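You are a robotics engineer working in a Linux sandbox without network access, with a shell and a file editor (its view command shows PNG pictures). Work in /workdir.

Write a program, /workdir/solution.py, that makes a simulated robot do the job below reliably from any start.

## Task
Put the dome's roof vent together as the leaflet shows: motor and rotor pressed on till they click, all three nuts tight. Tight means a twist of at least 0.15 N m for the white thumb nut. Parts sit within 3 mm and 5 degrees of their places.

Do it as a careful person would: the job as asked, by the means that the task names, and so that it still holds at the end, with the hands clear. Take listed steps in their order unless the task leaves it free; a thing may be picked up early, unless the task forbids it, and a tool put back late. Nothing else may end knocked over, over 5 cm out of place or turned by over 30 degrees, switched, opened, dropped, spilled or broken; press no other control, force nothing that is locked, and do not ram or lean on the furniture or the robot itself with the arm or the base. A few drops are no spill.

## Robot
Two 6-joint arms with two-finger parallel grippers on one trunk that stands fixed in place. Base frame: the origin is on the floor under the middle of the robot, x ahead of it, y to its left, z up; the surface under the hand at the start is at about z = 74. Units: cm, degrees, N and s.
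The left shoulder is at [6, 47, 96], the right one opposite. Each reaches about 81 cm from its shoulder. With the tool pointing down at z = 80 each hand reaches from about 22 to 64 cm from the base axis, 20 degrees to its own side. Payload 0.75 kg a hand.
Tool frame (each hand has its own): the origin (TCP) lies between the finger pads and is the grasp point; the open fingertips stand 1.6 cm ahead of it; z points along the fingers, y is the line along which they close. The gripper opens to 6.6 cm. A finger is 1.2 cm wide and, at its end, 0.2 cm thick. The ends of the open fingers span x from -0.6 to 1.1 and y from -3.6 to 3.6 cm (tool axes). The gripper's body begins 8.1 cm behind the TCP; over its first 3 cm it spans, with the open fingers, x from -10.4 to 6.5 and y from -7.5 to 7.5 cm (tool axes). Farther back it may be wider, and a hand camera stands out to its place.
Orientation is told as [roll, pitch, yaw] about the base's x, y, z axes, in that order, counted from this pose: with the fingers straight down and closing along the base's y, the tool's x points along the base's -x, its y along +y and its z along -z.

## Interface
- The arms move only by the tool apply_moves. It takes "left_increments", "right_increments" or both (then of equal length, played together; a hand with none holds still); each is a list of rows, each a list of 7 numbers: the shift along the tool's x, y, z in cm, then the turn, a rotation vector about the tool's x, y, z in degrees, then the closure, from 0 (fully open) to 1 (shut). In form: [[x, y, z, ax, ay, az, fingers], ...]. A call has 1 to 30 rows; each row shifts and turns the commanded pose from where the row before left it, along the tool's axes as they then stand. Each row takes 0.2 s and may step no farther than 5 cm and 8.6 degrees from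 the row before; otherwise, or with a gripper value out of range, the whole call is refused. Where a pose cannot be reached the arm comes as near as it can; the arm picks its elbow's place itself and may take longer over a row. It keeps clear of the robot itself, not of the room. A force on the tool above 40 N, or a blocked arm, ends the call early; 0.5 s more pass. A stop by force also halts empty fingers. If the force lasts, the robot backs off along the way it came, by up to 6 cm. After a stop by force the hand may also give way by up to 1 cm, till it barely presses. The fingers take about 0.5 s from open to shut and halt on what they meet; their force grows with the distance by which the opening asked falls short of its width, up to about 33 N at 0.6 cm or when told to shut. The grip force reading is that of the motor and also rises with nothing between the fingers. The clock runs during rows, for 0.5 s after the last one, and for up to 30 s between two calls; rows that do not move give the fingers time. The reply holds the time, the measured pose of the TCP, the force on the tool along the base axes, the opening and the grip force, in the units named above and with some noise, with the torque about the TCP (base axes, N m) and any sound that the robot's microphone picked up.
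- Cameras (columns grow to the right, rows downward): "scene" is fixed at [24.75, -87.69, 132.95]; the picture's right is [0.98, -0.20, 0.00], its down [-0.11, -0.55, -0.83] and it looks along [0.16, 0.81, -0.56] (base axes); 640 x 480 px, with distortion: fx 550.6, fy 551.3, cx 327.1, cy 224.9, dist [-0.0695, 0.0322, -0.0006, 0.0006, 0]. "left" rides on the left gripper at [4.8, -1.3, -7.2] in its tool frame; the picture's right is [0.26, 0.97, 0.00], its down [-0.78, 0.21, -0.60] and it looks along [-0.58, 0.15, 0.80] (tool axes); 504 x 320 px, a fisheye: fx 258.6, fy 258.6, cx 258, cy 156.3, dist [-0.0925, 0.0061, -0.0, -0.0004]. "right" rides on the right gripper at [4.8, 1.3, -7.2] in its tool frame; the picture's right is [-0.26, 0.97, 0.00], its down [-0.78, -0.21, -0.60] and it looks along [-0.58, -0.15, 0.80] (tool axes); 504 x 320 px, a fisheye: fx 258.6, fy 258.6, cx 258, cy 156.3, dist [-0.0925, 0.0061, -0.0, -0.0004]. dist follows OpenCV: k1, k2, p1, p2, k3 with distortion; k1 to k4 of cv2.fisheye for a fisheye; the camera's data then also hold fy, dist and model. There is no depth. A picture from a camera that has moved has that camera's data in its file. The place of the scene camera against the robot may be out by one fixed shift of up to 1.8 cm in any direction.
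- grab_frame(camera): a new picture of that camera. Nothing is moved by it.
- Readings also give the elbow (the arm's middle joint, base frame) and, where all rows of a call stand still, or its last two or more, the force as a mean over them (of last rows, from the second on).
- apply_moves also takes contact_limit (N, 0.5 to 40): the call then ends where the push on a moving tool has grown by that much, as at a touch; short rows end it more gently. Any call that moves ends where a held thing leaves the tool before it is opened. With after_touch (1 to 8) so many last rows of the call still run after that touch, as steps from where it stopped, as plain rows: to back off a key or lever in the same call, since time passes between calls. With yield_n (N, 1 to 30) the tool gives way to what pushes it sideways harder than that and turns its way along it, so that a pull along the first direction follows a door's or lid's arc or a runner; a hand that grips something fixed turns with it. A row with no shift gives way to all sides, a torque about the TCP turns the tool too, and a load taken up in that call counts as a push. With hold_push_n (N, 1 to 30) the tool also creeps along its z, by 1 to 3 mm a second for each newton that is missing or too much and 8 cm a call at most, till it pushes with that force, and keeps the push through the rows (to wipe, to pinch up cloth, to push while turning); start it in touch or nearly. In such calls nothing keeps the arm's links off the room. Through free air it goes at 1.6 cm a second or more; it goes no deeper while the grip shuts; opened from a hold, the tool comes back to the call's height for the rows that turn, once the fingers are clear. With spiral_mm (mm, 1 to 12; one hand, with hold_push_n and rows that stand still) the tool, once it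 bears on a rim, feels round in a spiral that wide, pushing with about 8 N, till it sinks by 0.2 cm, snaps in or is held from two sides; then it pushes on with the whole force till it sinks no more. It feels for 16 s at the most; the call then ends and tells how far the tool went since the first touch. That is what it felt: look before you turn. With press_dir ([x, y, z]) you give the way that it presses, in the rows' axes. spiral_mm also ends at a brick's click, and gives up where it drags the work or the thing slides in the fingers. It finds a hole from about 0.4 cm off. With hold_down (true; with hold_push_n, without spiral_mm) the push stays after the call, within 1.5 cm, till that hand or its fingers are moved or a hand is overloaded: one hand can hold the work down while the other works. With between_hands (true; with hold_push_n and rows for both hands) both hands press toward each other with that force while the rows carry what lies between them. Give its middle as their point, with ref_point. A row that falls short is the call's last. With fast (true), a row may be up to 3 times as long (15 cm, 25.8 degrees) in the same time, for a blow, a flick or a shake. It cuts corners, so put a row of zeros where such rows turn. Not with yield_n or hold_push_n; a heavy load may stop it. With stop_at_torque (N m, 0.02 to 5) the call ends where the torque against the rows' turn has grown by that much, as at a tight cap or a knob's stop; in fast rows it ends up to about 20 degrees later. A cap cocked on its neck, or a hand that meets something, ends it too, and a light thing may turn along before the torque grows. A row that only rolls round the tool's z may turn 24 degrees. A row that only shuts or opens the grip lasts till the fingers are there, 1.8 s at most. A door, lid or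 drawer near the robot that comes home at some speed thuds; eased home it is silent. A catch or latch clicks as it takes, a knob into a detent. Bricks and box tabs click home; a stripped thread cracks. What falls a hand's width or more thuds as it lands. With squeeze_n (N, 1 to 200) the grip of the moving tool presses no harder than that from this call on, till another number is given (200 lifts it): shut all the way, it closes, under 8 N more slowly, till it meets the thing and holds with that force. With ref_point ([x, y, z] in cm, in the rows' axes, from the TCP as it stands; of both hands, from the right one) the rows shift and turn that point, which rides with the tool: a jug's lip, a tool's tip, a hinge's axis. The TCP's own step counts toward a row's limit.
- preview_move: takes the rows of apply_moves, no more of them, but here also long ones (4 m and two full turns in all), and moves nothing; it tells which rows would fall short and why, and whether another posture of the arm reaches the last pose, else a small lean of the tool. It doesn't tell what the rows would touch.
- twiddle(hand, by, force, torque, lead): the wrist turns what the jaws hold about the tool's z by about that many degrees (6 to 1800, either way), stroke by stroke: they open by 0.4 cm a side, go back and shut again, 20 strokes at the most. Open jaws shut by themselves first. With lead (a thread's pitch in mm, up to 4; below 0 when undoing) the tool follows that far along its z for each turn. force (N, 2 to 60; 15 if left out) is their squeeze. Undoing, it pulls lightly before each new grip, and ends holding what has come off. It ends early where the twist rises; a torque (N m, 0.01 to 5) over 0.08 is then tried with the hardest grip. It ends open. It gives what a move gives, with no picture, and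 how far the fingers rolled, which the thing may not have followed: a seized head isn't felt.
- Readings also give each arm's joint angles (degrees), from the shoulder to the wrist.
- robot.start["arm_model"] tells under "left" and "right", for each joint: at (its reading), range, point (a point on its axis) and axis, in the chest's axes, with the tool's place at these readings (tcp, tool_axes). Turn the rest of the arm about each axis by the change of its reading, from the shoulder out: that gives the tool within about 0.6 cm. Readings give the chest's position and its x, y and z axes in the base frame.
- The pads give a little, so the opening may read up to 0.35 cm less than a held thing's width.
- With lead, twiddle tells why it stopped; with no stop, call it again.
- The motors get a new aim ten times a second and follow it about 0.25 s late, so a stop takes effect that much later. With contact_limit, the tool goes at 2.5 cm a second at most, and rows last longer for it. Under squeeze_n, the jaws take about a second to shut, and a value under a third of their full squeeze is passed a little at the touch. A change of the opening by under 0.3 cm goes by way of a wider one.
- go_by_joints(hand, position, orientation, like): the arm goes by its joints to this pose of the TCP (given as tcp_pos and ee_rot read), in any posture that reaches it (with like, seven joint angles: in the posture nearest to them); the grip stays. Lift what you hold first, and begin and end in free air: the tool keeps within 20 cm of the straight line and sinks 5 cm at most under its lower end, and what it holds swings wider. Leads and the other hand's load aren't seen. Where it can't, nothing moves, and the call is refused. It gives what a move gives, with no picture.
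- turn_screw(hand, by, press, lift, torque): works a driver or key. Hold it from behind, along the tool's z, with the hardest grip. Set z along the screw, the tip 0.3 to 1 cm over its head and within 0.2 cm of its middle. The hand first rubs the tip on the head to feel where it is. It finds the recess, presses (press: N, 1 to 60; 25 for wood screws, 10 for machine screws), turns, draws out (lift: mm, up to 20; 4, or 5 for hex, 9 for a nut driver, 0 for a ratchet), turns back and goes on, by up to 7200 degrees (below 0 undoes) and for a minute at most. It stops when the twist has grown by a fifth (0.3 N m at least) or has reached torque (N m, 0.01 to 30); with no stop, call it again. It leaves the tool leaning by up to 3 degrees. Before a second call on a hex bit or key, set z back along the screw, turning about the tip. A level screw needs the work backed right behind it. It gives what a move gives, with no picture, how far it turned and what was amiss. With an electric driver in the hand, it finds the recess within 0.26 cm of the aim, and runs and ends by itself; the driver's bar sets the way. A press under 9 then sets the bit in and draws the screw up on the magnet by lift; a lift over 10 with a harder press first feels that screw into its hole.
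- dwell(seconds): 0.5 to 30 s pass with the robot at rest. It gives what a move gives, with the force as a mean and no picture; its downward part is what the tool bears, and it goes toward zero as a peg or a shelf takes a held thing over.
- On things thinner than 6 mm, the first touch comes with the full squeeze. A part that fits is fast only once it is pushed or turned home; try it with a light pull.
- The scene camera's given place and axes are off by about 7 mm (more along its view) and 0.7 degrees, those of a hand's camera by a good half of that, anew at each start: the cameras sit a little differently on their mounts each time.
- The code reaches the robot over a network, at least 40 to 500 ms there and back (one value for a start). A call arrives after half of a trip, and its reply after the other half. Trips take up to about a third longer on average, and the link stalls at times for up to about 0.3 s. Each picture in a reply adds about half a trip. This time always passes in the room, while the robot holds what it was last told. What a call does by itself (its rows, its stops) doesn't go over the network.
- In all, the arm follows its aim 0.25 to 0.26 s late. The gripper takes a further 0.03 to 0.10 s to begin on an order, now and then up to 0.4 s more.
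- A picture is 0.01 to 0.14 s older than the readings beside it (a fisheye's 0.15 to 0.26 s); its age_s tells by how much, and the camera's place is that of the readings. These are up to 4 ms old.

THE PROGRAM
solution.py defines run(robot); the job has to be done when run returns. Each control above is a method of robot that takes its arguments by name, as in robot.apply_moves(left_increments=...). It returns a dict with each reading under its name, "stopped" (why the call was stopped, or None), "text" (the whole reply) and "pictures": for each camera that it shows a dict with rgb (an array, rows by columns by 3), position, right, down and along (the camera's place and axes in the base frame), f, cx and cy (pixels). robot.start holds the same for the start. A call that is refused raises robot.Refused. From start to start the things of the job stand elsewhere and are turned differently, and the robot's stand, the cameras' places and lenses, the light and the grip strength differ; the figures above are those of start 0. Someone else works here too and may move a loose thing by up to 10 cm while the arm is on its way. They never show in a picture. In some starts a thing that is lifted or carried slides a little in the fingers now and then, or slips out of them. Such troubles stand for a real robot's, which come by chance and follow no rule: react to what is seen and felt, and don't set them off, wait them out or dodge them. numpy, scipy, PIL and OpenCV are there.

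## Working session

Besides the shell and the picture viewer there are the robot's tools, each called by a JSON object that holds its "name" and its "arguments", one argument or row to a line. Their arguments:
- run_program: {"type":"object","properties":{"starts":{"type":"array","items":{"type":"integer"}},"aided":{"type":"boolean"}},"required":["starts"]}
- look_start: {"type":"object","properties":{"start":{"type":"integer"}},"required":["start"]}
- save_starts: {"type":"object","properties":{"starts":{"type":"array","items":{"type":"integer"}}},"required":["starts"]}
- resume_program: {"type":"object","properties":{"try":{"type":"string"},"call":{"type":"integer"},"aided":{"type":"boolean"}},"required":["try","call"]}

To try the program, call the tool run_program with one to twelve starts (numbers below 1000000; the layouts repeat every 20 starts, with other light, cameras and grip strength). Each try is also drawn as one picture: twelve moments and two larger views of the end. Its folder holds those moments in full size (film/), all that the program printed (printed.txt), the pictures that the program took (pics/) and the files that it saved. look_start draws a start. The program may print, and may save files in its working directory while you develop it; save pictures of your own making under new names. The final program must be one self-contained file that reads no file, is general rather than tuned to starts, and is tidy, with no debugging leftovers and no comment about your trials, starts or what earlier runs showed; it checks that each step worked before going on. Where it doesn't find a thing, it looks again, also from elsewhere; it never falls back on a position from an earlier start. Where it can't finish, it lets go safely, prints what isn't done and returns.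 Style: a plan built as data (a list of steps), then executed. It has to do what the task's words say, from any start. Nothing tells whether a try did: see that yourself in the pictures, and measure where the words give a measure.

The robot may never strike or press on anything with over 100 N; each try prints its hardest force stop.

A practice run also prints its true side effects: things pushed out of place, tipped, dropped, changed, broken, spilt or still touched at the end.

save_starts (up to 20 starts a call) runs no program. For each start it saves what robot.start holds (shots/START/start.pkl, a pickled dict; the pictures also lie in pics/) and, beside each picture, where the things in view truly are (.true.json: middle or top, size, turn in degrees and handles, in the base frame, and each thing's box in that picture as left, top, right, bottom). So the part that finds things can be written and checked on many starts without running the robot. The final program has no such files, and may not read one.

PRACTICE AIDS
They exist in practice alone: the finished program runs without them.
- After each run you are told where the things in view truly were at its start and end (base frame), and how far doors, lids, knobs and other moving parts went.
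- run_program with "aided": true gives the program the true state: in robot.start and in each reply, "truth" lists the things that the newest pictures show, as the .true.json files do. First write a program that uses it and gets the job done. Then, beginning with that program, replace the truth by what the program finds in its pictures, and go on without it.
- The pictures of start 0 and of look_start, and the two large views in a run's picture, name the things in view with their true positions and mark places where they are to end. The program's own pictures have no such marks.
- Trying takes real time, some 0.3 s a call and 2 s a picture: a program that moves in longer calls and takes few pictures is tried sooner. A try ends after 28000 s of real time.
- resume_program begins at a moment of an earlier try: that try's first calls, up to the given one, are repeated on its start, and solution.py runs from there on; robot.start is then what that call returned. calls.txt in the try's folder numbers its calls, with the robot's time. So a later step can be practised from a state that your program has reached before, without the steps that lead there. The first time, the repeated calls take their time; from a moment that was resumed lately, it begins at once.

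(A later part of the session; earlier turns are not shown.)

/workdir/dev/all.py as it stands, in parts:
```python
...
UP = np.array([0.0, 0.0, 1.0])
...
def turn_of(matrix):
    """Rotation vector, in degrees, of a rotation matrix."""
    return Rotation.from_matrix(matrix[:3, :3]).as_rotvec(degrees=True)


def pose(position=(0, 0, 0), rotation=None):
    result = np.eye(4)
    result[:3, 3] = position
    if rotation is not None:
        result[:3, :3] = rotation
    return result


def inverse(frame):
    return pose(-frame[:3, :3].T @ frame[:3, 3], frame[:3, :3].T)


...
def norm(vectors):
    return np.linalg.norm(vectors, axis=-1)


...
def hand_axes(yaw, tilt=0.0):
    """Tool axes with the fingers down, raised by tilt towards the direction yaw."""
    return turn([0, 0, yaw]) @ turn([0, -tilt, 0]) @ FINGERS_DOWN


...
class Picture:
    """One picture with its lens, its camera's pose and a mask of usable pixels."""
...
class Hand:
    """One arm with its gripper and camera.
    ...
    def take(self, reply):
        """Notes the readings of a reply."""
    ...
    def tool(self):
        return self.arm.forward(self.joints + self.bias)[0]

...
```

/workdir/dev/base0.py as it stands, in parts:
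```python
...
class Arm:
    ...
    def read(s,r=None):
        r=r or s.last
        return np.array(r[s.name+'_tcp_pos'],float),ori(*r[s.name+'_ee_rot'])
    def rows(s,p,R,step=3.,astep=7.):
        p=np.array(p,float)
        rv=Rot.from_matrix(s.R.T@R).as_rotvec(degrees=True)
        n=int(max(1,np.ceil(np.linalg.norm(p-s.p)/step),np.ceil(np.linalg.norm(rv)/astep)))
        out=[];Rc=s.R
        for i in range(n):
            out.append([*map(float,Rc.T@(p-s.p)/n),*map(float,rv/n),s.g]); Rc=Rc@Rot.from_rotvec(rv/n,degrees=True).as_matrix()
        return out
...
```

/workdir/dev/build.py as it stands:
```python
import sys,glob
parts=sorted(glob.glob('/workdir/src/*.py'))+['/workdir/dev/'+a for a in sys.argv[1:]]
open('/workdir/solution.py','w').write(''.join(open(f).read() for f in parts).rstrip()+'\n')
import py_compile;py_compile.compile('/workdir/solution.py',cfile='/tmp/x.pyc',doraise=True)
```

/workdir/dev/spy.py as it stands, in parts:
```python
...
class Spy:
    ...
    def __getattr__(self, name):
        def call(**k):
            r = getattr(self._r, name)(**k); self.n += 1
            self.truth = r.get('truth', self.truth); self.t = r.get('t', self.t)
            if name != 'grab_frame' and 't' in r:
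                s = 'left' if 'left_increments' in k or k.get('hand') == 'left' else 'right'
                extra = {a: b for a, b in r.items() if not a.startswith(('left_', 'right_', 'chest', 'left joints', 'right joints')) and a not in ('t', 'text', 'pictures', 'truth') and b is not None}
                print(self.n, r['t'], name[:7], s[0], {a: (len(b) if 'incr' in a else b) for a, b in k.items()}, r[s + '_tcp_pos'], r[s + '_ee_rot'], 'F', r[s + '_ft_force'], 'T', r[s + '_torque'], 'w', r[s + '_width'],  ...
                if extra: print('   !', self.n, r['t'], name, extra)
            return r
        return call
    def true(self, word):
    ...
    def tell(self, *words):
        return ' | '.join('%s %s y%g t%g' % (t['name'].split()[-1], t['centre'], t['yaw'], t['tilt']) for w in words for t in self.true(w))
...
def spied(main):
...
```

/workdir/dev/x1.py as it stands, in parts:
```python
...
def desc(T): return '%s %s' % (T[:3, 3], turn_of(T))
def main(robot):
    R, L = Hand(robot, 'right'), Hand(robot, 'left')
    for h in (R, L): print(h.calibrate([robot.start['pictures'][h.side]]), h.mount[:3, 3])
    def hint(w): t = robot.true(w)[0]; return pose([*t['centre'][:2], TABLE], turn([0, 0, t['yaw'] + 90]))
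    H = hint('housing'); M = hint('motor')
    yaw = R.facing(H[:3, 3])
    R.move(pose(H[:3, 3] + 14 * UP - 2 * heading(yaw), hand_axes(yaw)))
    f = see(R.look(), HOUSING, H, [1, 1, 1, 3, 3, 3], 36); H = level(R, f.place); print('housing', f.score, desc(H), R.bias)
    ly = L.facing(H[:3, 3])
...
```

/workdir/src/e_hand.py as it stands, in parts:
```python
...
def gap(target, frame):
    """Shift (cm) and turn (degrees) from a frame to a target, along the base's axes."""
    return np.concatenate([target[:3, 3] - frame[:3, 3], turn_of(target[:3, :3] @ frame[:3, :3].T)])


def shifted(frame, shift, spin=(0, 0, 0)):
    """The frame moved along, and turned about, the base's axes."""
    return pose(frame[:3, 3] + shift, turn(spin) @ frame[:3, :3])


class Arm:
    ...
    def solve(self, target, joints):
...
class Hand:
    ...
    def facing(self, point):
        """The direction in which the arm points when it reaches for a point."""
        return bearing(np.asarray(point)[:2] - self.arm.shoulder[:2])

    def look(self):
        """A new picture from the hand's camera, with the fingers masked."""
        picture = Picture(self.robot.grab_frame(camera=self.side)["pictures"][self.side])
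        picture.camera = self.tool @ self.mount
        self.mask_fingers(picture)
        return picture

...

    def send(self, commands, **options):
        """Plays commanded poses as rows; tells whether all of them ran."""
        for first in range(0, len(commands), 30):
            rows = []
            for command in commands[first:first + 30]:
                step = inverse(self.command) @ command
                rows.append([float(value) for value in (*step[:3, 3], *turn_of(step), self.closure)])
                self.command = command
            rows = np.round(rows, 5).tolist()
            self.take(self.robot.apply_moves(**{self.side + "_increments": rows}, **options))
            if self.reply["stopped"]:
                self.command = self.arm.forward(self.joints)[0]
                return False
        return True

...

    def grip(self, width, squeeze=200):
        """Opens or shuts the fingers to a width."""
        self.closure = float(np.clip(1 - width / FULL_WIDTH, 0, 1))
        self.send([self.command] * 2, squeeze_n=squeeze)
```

View /workdir/pics/b.png

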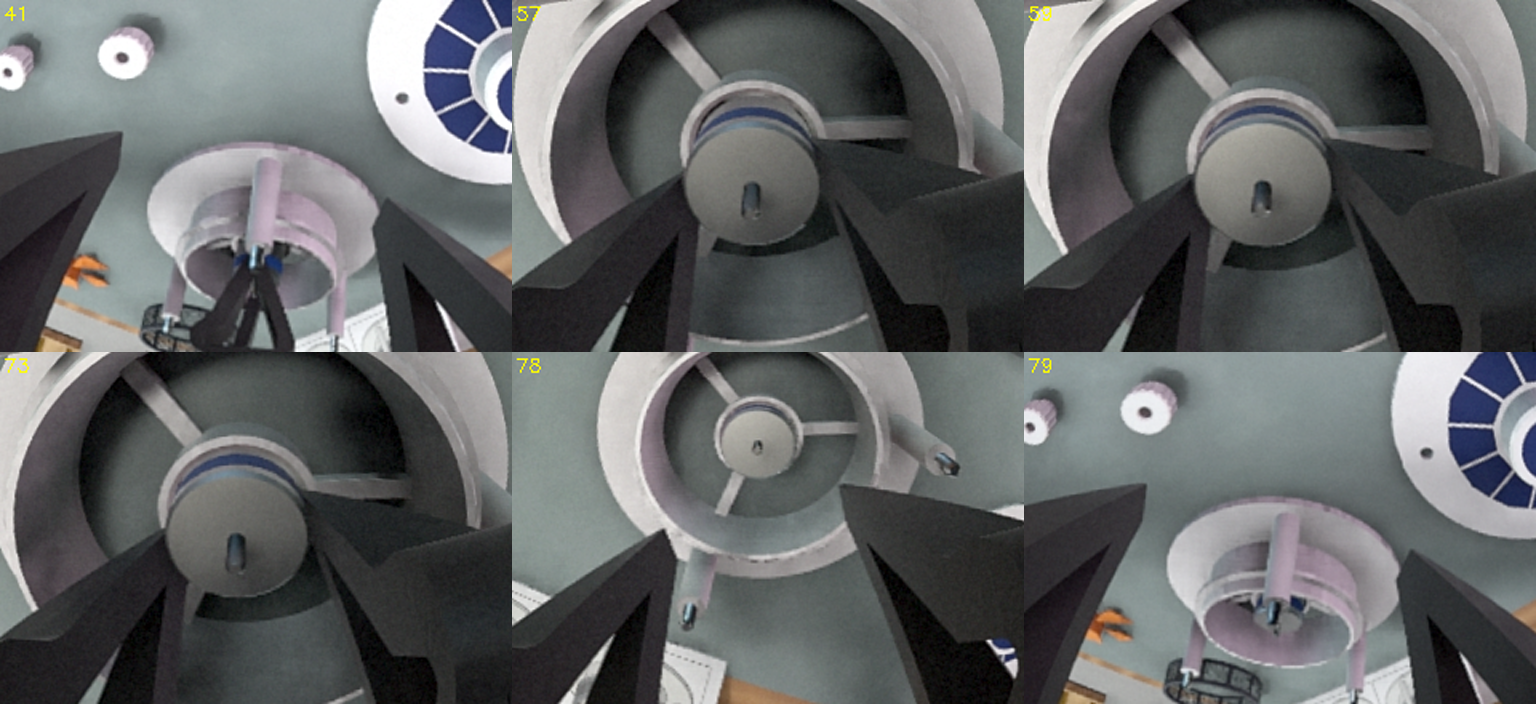

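```bash
cd /workdir; python3 - <<'E'
s=open('dev/spy.py').read()
s=s.replace("            return r\n        return call","            elif r.get('heard'): print('   !', self.n, name, r['heard'])\n            return r\n        return call")
open('dev/spy.py','w').write(s)
x=open('dev/x1.py').read()
open('dev/xlib.py','w').write(x[:x.index('def main')])
E
cat > dev/x2.py <<'E'
def main(robot):
    R, L = Hand(robot, 'right'), Hand(robot, 'left')
    old = pickle.load(open('/workdir/runs/006_start0/log.pkl','rb'))
    R.mount = old[0]['mount']; R.bias = np.array([0,.4,.05,2.55,-1.52,0])
    def st(tag): print(tag, R.tool[:3,3], R.joints, R.force, robot.tell('motor','housing'))
    def raw(rows, **k):
        R.take(robot.apply_moves(right_increments=rows, **k)); robot.grab_frame(camera='right'); st(str(k)+str(rows[0]))
    st('start')
    raw([[0,0,.3,0,0,0,1]]*8, contact_limit=4); print(R.reply['text'])
    raw([[0,0,0,0,0,0,1]]*2)
    raw([[0,0,0,0,0,0,1]]*10, hold_push_n=6)
    raw([[0,0,0,0,0,0,1]]*2)
    raw([[0,0,0,0,0,0,1]]*10, hold_push_n=12)
    raw([[0,0,0,0,0,0,1]]*2)
    raw([[0,0,0,0,0,0,1]]*10, hold_push_n=18, spiral_mm=3)
    raw([[0,0,0,0,0,0,1]]*2)
    raw([[0,0,0,0,0,0,.3]]*2)
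    raw([[0,0,-1,0,0,0,.3]]*3)
    raw([[0,0,1,0,0,0,.3]]*2)
run = spied(main)
E
python3 dev/build.py spy.py xlib.py x2.py
```

```text
(no output)
```

{"name": "resume_program", "arguments": {
  "try": "runs/006_start0",
  "call": 40,
  "aided": true
}}

```text
start 0: the program ran to its end; ended at 72 s after 26 calls; force stops 0; side effects: none; picture: runs/007_start0/film.png
truly, at the start (base frame, cm): vent housing middle [48.2, -14.2, 77.8], turned -90.0 degrees; insect screen middle [51.8, -35.2, 75.4], turned -86.0 degrees; solar hood middle [50.7, 5.8, 75.0], turned -90.0 degrees; fan motor middle [29.8, -17.8, 75.7], turned -105.0 degrees; fan rotor middle [36.7, -31.1, 75.0], turned -90.0 degrees; white thumb nut middle [29.5, 3.2, 74.8], turned -123.0 degrees; white thumb nut middle [28.7, -9.0, 74.8], turned -67.0 degrees; white thumb nut middle [34.9, -5.3, 74.8], turned -82.0 degrees; brass post middle [35.7, -59.2, 79.8], turned -90.0 degrees; brass post middle [40.7, -59.2, 79.8], turned -90.0 degrees; green mosaic pane middle [54.7, -52.9, 79.4], turned 0.0 degrees; yellow mosaic pane middle [54.7, -56.5, 79.4], turned 0.0 degrees; vent leaflet middle [72.0, -31.2, 87.3], turned -90.0 degrees; brass post middle [35.7, -64.2, 79.8], turned -90.0 degrees; brass post middle [40.7, -64.2, 79.8], turned -90.0 degrees; purple mosaic pane middle [54.7, -60.1, 79.4], turned 0.0 degrees
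truly, at the end (base frame, cm): vent housing middle [48.3, -14.1, 77.8], turned -90.0 degrees; insect screen middle [51.8, -35.2, 75.4], turned -86.0 degrees; solar hood middle [50.7, 5.8, 75.0], turned -90.0 degrees; fan motor middle [48.3, -14.1, 76.5], turned -118.0 degrees; fan rotor middle [36.7, -31.1, 75.0], turned -90.0 degrees; white thumb nut middle [29.5, 3.2, 74.8], turned -123.0 degrees; white thumb nut middle [28.7, -9.0, 74.8], turned -67.0 degrees; white thumb nut middle [34.9, -5.3, 74.8], turned -82.0 degrees; vent leaflet middle [72.0, -31.2, 87.3], turned -90.0 degrees; green mosaic pane middle [54.7, -52.9, 79.4], turned 0.0 degrees; yellow mosaic pane middle [54.7, -56.5, 79.4], turned 0.0 degrees
{}[0, 0, -1, 0, 0, 0, 0.3] [ 47.98 -13.36  78.52] [38.7  48.91 65.37 -2.61 67.07  0.58] [-1.2 -2.  -3.7] motor [48.3, -14.1, 76.5] y-118 t0 | housing [48.3, -14.1, 77.8] y-90 t0
{}[0, 0, 1, 0, 0, 0, 0.3] [ 48.5  -12.95  78.5 ] [38.67 48.85 65.53 -2.53 64.96  0.5 ] [3.4 3.6 0.5] motor [48.3, -14.1, 76.5] y-118 t0 | housing [48.3, -14.1, 77.8] y-90 t0
```

```bash
cd /workdir/runs/007_start0; cat out.txt | sed 's/  */ /g' | grep -v "^left\|^chest"; cut -d' ' -f1-3 moves.txt | tr '\n' ';'; head -3 calls.txt; tail -1 calls.txt
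```

```text
start [ 48.25 -13.11 78.48] [38.77 49.28 64.71 -2.72 66.76 0.8 ] [-0.7 0.4 0.1] motor [48.1, -14.2, 77.7] y-118 t0 | housing [48.2, -14.2, 77.8] y-90 t0
 ! 1 47.4 apply_moves {'stopped': "stopped in row 3 (right hand): the force on the tool changed by as much as was asked; the commanded pose now lies on the row's line, as far along as the tool got", 'stopped in row 3 (right hand)': "the force on the tool changed by as much as was asked; the commanded pose now lies on the row's line, as far along as the tool got"}
{'contact_limit': 4}[0, 0, 0.3, 0, 0, 0, 1] [ 48.22 -13.07 78.46] [38.82 49.3 64.72 -2.72 66.73 0.76] [-6. -6.1 0.3] motor [48.0, -14.1, 77.7] y-118 t0 | housing [48.2, -14.2, 77.8] y-90 t0
t: 47.4
right_tcp_pos: [48.44, -13.94, 78.88]
right_ee_rot: [-2.5, 0.7, 39.1]
right_ft_force: [-6.0, -6.1, 0.3]
right_torque: [0.15, -0.11, -0.05]
right_width: 3.06
right_gripper_force: 32.9
right_joint angles: [38.9, 49.4, 0.0, 64.5, -2.7, 66.9, 0.8]
right_elbow: [26.81, -30.29, 111.0]
right joints allow a turn about the tool's z of: [170.0, -170.0]
stopped in row 3 (right hand): the force on the tool changed by as much as was asked; the commanded pose now lies on the row's line, as far along as the tool got
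{}[0, 0, 0, 0, 0, 0, 1] [ 48.25 -13.03 78.52] [38.83 49.42 64.35 -2.71 67.08 0.75] [-8. -6.3 -1.4] motor [48.1, -14.1, 77.8] y-118 t0 | housing [48.2, -14.2, 77.8] y-90 t0
{'hold_push_n': 6}[0, 0, 0, 0, 0, 0, 1] [ 48.4 -12.98 77.98] [38.77 50.03 64.29 -2.73 66.23 0.64] [-11.7 -10.2 8.8] motor [48.2, -14.1, 77.2] y-118 t1 | housing [48.2, -14.2, 77.8] y-90 t0
{}[0, 0, 0, 0, 0, 0, 1] [ 48.42 -12.98 77.97] [38.76 50.07 64.22 -2.73 66.26 0.72] [-10.4 -9.3 8.4] motor [48.2, -14.1, 77.2] y-118 t1 | housing [48.2, -14.2, 77.8] y-90 t0
{'hold_push_n': 12}[0, 0, 0, 0, 0, 0, 1] [ 48.49 -12.99 77.94] [38.67 50.13 64.16 -2.62 66.15 0.59] [-8. -7.8 13.3] motor [48.3, -14.1, 77.2] y-118 t1 | housing [48.2, -14.1, 77.8] y-90 t0
{}[0, 0, 0, 0, 0, 0, 1] [ 48.49 -13. 77.93] [38.66 50.13 64.19 -2.62 66.13 0.59] [-8.2 -7.1 12.2] motor [48.3, -14.1, 77.2] y-118 t1 | housing [48.2, -14.1, 77.8] y-90 t0
 ! 13 64.1 apply_moves {'stopped': 'stopped in row 10 (right hand): it sank and bears again, or is held from two sides; the commanded pose is now the measured one', 'the right tool went since the first touch': [0.0, -0.02, -0.73], 'heard': 'snap', 'stopped in row 10 (right hand)': 'it sank and bears again, or is held from two sides; the commanded pose is now the measured one'}
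{'hold_push_n': 18, 'spiral_mm': 3}[0, 0, 0, 0, 0, 0, 1] [ 48.43 -13.02 77.22] [38.66 50.22 65.52 -2.55 64. 0.54] [-5.9 -4.8 -0.2] motor [48.3, -14.1, 76.5] y-118 t0 | housing [48.3, -14.1, 77.8] y-90 t0
{}[0, 0, 0, 0, 0, 0, 1] [ 48.43 -13.01 77.22] [38.71 50.23 65.5 -2.66 64.02 0.64] [-3.4 -3.2 -0.2] motor [48.3, -14.1, 76.5] y-118 t0 | housing [48.3, -14.1, 77.8] y-90 t0
{}[0, 0, 0, 0, 0, 0, 0.3] [ 48.44 -13.02 77.23] [38.69 50.23 65.49 -2.66 64.03 0.62] [-5.4 -3.9 0.2] motor [48.3, -14.1, 76.5] y-118 t0 | housing [48.3, -14.1, 77.8] y-90 t0
{}[0, 0, -1, 0, 0, 0, 0.3] [ 47.98 -13.36 78.52] [38.7 48.91 65.37 -2.61 67.07 0.58] [-1.2 -2. -3.7] motor [48.3, -14.1, 76.5] y-118 t0 | housing [48.3, -14.1, 77.8] y-90 t0
{}[0, 0, 1, 0, 0, 0, 0.3] [ 48.5 -12.95 78.5 ] [38.67 48.85 65.53 -2.53 64.96 0.5 ] [3.4 3.6 0.5] motor [48.3, -14.1, 76.5] y-118 t0 | housing [48.3, -14.1, 77.8] y-90 t0
1 47.4 apply_m;3 49.0 apply_m;5 52.2 apply_m;7 53.8 apply_m;9 57.0 apply_m;11 58.6 apply_m;13 64.1 apply_m;15 65.7 apply_m;17 67.7 apply_m;19 69.5 apply_m;21 71.1 apply_m;1 2.8 s apply_moves
2 3.1 s grab_frame
3 6.7 s apply_moves
66 71.4 s grab_frame
```

```bash
cd /workdir; python3 - <<'E'
s=open('src/e_hand.py').read()
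a=s.index("    def send(");b=s.index("    def grip(")
s=s[:a]+'''    def call(self, control, **arguments):
        """Runs one of the robot's controls and notes what it read and heard."""
        reply = getattr(self.robot, control)(**arguments)
        if reply.get("heard"):
            self.sounds.append(str(reply["heard"]))
        if self.side + "_tcp_pos" in reply:
            self.take(reply)
        return reply

    def send(self, commands, **options):
        """Plays commanded poses as rows; tells whether all of them ran."""
        rows = []
        for command in commands:
            origin, way = self.command, gap(command, self.command)
            count = int(max(norm(way[:3]) / 4.5, norm(way[3:]) / 8)) + 1
            for index in range(1, count + 1):
                following = shifted(origin, *np.split(way * index / count, 2))
                step = inverse(self.command) @ following
                rows.append(np.round([*step[:3, 3], *turn_of(step), self.closure], 5).tolist())
                self.command = following
        for first in range(0, len(rows), 30):
            if self.call("apply_moves", **{self.side + "_increments": rows[first:first + 30]}, **options)["stopped"]:
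                self.command = self.arm.forward(self.joints)[0]
                return False
        return True

    def follow(self, path, **options):
        """Takes the joints along a path, commanding each ahead of its friction."""
        commands = []
        for before, after in zip([self.joints] + path, path):
            forward = np.clip((after - before) * len(path) / 0.1 + 0.5, 0, 1)
            commands.append(self.arm.forward(after + self.lag[0] + forward * (self.lag[1] - self.lag[0]))[0])
        if not self.send(commands, **options):
            return False
        short = np.clip(path[-1] - self.joints, -1, 1)
        self.lag = np.sort(self.lag + short * (0.15 + 0.2 * np.array([1 - forward, forward])), 0)
        return True

    def move(self, *targets, step=2.5, **options):
        """Goes in straight lines through the targets, at step cm a row."""
        frame, path = self.tool, [self.joints]
        for target in targets:
            way = gap(target, frame)
            count = int(max(norm(way[:3]) / step, norm(way[3:]) / min(2.5 * step, 6))) + 1
            for index in range(1, count + 1):
                between = shifted(frame, *np.split(way * index / count, 2))
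                path.append(self.arm.solve(between, path[-1] + self.bias) - self.bias)
            frame = target
        return self.follow(path[1:], **options)

    def trim(self, target):
        """Takes up a small sideways miss with the wrist alone, which sticks less than the arm."""
        tool, jacobian = self.arm.forward(self.joints + self.bias)
        slopes, miss = jacobian[[0, 1, 5], 3:] * [[1], [1], [0.1]], gap(target, tool)[[0, 1, 5]] * [1, 1, 0.1]
        change = np.linalg.solve(slopes.T @ slopes + 0.002 * np.eye(3), slopes.T @ miss)
        return self.follow([self.joints + np.concatenate([np.zeros(3), change])])

    def settle(self, target, within=0.06, height=0.15, tries=5):
        """Goes to a pose, and again until the readings agree with it."""
        for _ in range(tries):
            miss = gap(target, self.tool)
            if abs(miss[2]) > height or norm(miss[:2]) > 0.3 or norm(miss[3:]) > 1.2:
                self.move(target, step=1.5)
            elif norm(miss[:2]) > within:
                self.trim(target)
            else:
                return True
        return False

'''+s[b:]
s=s.replace('Picture(self.robot.grab_frame(camera=self.side)["pictures"]','Picture(self.call("grab_frame", camera=self.side)["pictures"]')
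open('src/e_hand.py','w').write(s)
E
cat > dev/x3.py <<'E'
def main(robot):
    R = Hand(robot, 'right'); L = Hand(robot, 'left'); rng = np.random.default_rng(1)
    L.move(pose([35,22,100], hand_axes(-30)))
    E = []
    for c in ([48,-14],[54.5,-14],[33,-20]):
      for i in range(7):
        T = pose([*c, 85], hand_axes(R.facing(c)))
        R.move(shifted(T, [*rng.normal(0,.3,2), 4])); R.move(shifted(T, [*rng.normal(0,.15,2), 1.5]))
        e = []
        R.move(T, step=1.5); e.append(gap(T, R.tool))
        for k in range(3): R.trim(T); e.append(gap(T, R.tool))
        T = shifted(R.tool, -.5*UP); R.move(T, step=.25); e.append(gap(T, R.tool))
        E.append(e)
      print(c, R.lag.ravel()); print(np.hstack([np.sqrt(np.mean(np.array(E[-7:])**2, 0)), np.mean(E[-7:], 0)[:, :3]]))
run = spied(main)
E
python3 dev/build.py spy.py xlib.py x3.py
```

```text
(no output)
```

{"name": "run_program", "arguments": {
  "starts": [0,1],
  "aided": true
}}

```text
start 0: the program ran to its end; ended at 175 s after 148 calls; force stops 0; side effects: none; picture: runs/008_start0/film.png
truly, at the start (base frame, cm): vent housing middle [48.2, -14.2, 77.8], turned -90.0 degrees; insect screen middle [51.8, -35.2, 75.4], turned -86.0 degrees; solar hood middle [50.7, 5.8, 75.0], turned -90.0 degrees; fan motor middle [29.8, -17.8, 75.7], turned -105.0 degrees; fan rotor middle [36.7, -31.1, 75.0], turned -90.0 degrees; white thumb nut middle [29.5, 3.2, 74.8], turned -123.0 degrees; white thumb nut middle [28.7, -9.0, 74.8], turned -67.0 degrees; white thumb nut middle [34.9, -5.3, 74.8], turned -82.0 degrees; brass post middle [35.7, -59.2, 79.8], turned -90.0 degrees; brass post middle [40.7, -59.2, 79.8], turned -90.0 degrees; green mosaic pane middle [54.7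, -52.9, 79.4], turned 0.0 degrees; yellow mosaic pane middle [54.7, -56.5, 79.4], turned 0.0 degrees; vent leaflet middle [72.0, -31.2, 87.3], turned -90.0 degrees; brass post middle [35.7, -64.2, 79.8], turned -90.0 degrees; brass post middle [40.7, -64.2, 79.8], turned -90.0 degrees; purple mosaic pane middle [54.7, -60.1, 79.4], turned 0.0 degrees
truly, at the end (base frame, cm): vent housing middle [48.2, -14.2, 77.8], turned -90.0 degrees; insect screen middle [51.8, -35.2, 75.4], turned -86.0 degrees; solar hood middle [50.7, 5.8, 75.0], turned -90.0 degrees; fan motor middle [29.8, -17.8, 75.7], turned -105.0 degrees; fan rotor middle [36.7, -31.1, 75.0], turned -90.0 degrees; white thumb nut middle [29.5, 3.2, 74.8], turned -123.0 degrees; white thumb nut middle [28.7, -9.0, 74.8], turned -67.0 degrees; white thumb nut middle [34.9, -5.3, 74.8], turned -82.0 degrees; brass post middle [35.7, -59.2, 79.8], turned -90.0 degrees; green mosaic pane middle [54.7, -52.9, 79.4], turned 0.0 degrees; vent leaflet middle [72.0, -31.2, 87.3], turned -90.0 degrees; brass post middle [40.7, -59.2, 79.8], turned -90.0 degrees; yellow mosaic pane middle [54.7, -56.5, 79.4], turned 0.0 degrees
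 [ 0.05  0.05  0.22  0.54  0.49  0.1  -0.02  0.    0.14]
 [ 0.08  0.07  0.13  0.15  0.16  0.07  0.03 -0.01  0.09]]

start 1: the program ran to its end; ended at 158 s after 148 calls; force stops 0; side effects: none; picture: runs/008_start1/film.png
truly, at the start (base frame, cm): vent housing middle [48.2, -14.2, 77.8], turned -90.0 degrees; insect screen middle [49.8, -37.2, 75.4], turned -58.0 degrees; solar hood middle [50.7, 5.8, 75.0], turned -90.0 degrees; fan motor middle [30.2, -18.9, 75.7], turned -105.0 degrees; fan rotor middle [34.1, -29.2, 75.0], turned -83.0 degrees; white thumb nut middle [27.8, -2.6, 74.8], turned -61.0 degrees; white thumb nut middle [28.6, -9.8, 74.8], turned -63.0 degrees; white thumb nut middle [36.7, -2.0, 74.8], turned -111.0 degrees; brass post middle [35.7, -59.2, 79.8], turned -90.0 degrees; brass post middle [40.7, -59.2, 79.8], turned -90.0 degrees; green mosaic pane middle [54.7, -52.9, 79.4], turned 0.0 degrees; yellow mosaic pane middle [54.7, -56.5, 79.4], turned 0.0 degrees; brass post middle [35.7, -64.2, 79.8], turned -90.0 degrees; brass post middle [40.7, -64.2, 79.8], turned -90.0 degrees; purple mosaic pane middle [54.7, -60.1, 79.4], turned 0.0 degrees; post holder middle [38.2, -64.2, 74.9], turned -90.0 degrees
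truly, at the end (base frame, cm): vent housing middle [48.2, -14.2, 77.8], turned -90.0 degrees; insect screen middle [49.8, -37.2, 75.4], turned -58.0 degrees; solar hood middle [50.7, 5.8, 75.0], turned -90.0 degrees; fan motor middle [30.2, -18.9, 75.7], turned -105.0 degrees; fan rotor middle [34.1, -29.2, 75.0], turned -83.0 degrees; white thumb nut middle [27.8, -2.6, 74.8], turned -61.0 degrees; white thumb nut middle [28.6, -9.8, 74.8], turned -63.0 degrees; white thumb nut middle [36.7, -2.0, 74.8], turned -111.0 degrees; brass post middle [35.7, -59.2, 79.8], turned -90.0 degrees; vent leaflet middle [72.0, -31.2, 87.3], turned -90.0 degrees; green mosaic pane middle [54.7, -52.9, 79.4], turned 0.0 degrees; brass post middle [40.7, -59.2, 79.8], turned -90.0 degrees; yellow mosaic pane middle [54.7, -56.5, 79.4], turned 0.0 degrees; brass post middle [35.7, -64.2, 79.8], turned -90.0 degrees
 [ 0.06  0.03  0.06  0.2   0.24  0.08 -0.02 -0.    0.04]
 [ 0.08  0.06  0.1   0.16  0.2   0.05  0.05  0.04  0.05]]
```

```bash
cd /workdir/runs; ls; cat 008*/out.txt 009*/out.txt
```

```text
002_start1
003_start0
004_start0
005_start0
006_start0
007_start0
008_start0
008_start1
[48, -14] [-0.14 -1.99 -0.45  0.03 -0.29 -0.19  0.11  0.53  0.29  0.37  0.08 -0.03]
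[[ 0.07  0.03  0.12  0.15  0.08  0.14 -0.03  0.01 -0.01]
 [ 0.07  0.05  0.12  0.2   0.34  0.16  0.02  0.02 -0.  ]
 [ 0.04  0.05  0.12  0.23  0.31  0.12 -0.01 -0.   -0.02]
 [ 0.03  0.05  0.13  0.32  0.27  0.1  -0.01  0.   -0.03]
 [ 0.04  0.05  0.07  0.15  0.17  0.   -0.02 -0.02  0.02]]
[54.5, -14] [-0.16 -3.02  1.5   0.06 -1.16 -0.16  0.15 -0.54  2.01  0.22 -0.75  0.15]
[[ 0.12  0.08  0.29  0.13  0.2   0.16 -0.06 -0.03 -0.17]
 [ 0.07  0.05  0.45  0.24  0.25  0.14 -0.03 -0.02 -0.25]
 [ 0.07  0.07  0.66  0.21  0.21  0.06 -0.05 -0.02 -0.41]
 [ 0.04  0.04  0.64  0.24  0.24  0.09 -0.02 -0.02 -0.38]
 [ 0.07  0.04  0.3   0.1   0.17  0.04  0.01  0.02  0.17]]
[33, -20] [-0.13 -1.51 -0.69  0.19 -0.15 -0.17  0.2   0.36  0.36  0.37  0.42  0.06]
[[ 0.13  0.19  0.13  0.21  0.15  0.11  0.05  0.1   0.06]
 [ 0.08  0.07  0.19  0.46  0.24  0.11  0.03  0.06  0.13]
 [ 0.04  0.08  0.22  0.48  0.4   0.16  0.02  0.    0.14]
 [ 0.05  0.05  0.22  0.54  0.49  0.1  -0.02  0.    0.14]
 [ 0.08  0.07  0.13  0.15  0.16  0.07  0.03 -0.01  0.09]]
[48, -14] [-0.16 -2.14 -0.45  0.29 -0.25 -0.2   0.16  0.4   0.27  0.5   0.07  0.05]
[[ 0.08  0.05  0.08  0.12  0.13  0.07 -0.01  0.03  0.04]
 [ 0.08  0.05  0.12  0.31  0.47  0.15  0.01  0.02  0.06]
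 [ 0.05  0.05  0.11  0.18  0.25  0.12  0.    0.01  0.03]
 [ 0.05  0.07  0.11  0.34  0.36  0.05 -0.03  0.03  0.05]
 [ 0.06  0.06  0.05  0.09  0.16  0.07 -0.02  0.02  0.  ]]
[54.5, -14] [-0.23 -2.83 -0.15  0.14 -0.33 -0.15  0.01  0.17  0.46  0.26 -0.01  0.07]
[[ 0.13  0.07  0.24  0.17  0.23  0.13  0.02 -0.01 -0.11]
 [ 0.09  0.06  0.37  0.33  0.26  0.15  0.07  0.04  0.08]
 [ 0.07  0.05  0.37  0.36  0.32  0.1  -0.   -0.    0.05]
 [ 0.05  0.03  0.37  0.36  0.34  0.11 -0.02  0.01  0.03]
 [ 0.09  0.07  0.36  0.15  0.24  0.07  0.04  0.04  0.26]]
[33, -20] [-0.38 -1.82 -0.6   0.36  0.04 -0.44 -0.05  0.37  0.23  0.44  0.54 -0.36]
[[ 0.07  0.02  0.05  0.15  0.12  0.1   0.05  0.01  0.01]
 [ 0.09  0.06  0.06  0.13  0.4   0.09 -0.05  0.01  0.05]
 [ 0.05  0.06  0.06  0.13  0.3   0.1  -0.01  0.02  0.04]
 [ 0.06  0.03  0.06  0.2   0.24  0.08 -0.02 -0.    0.04]
 [ 0.08  0.06  0.1   0.16  0.2   0.05  0.05  0.04  0.05]]cat: '009*/out.txt': No such file or directory
```

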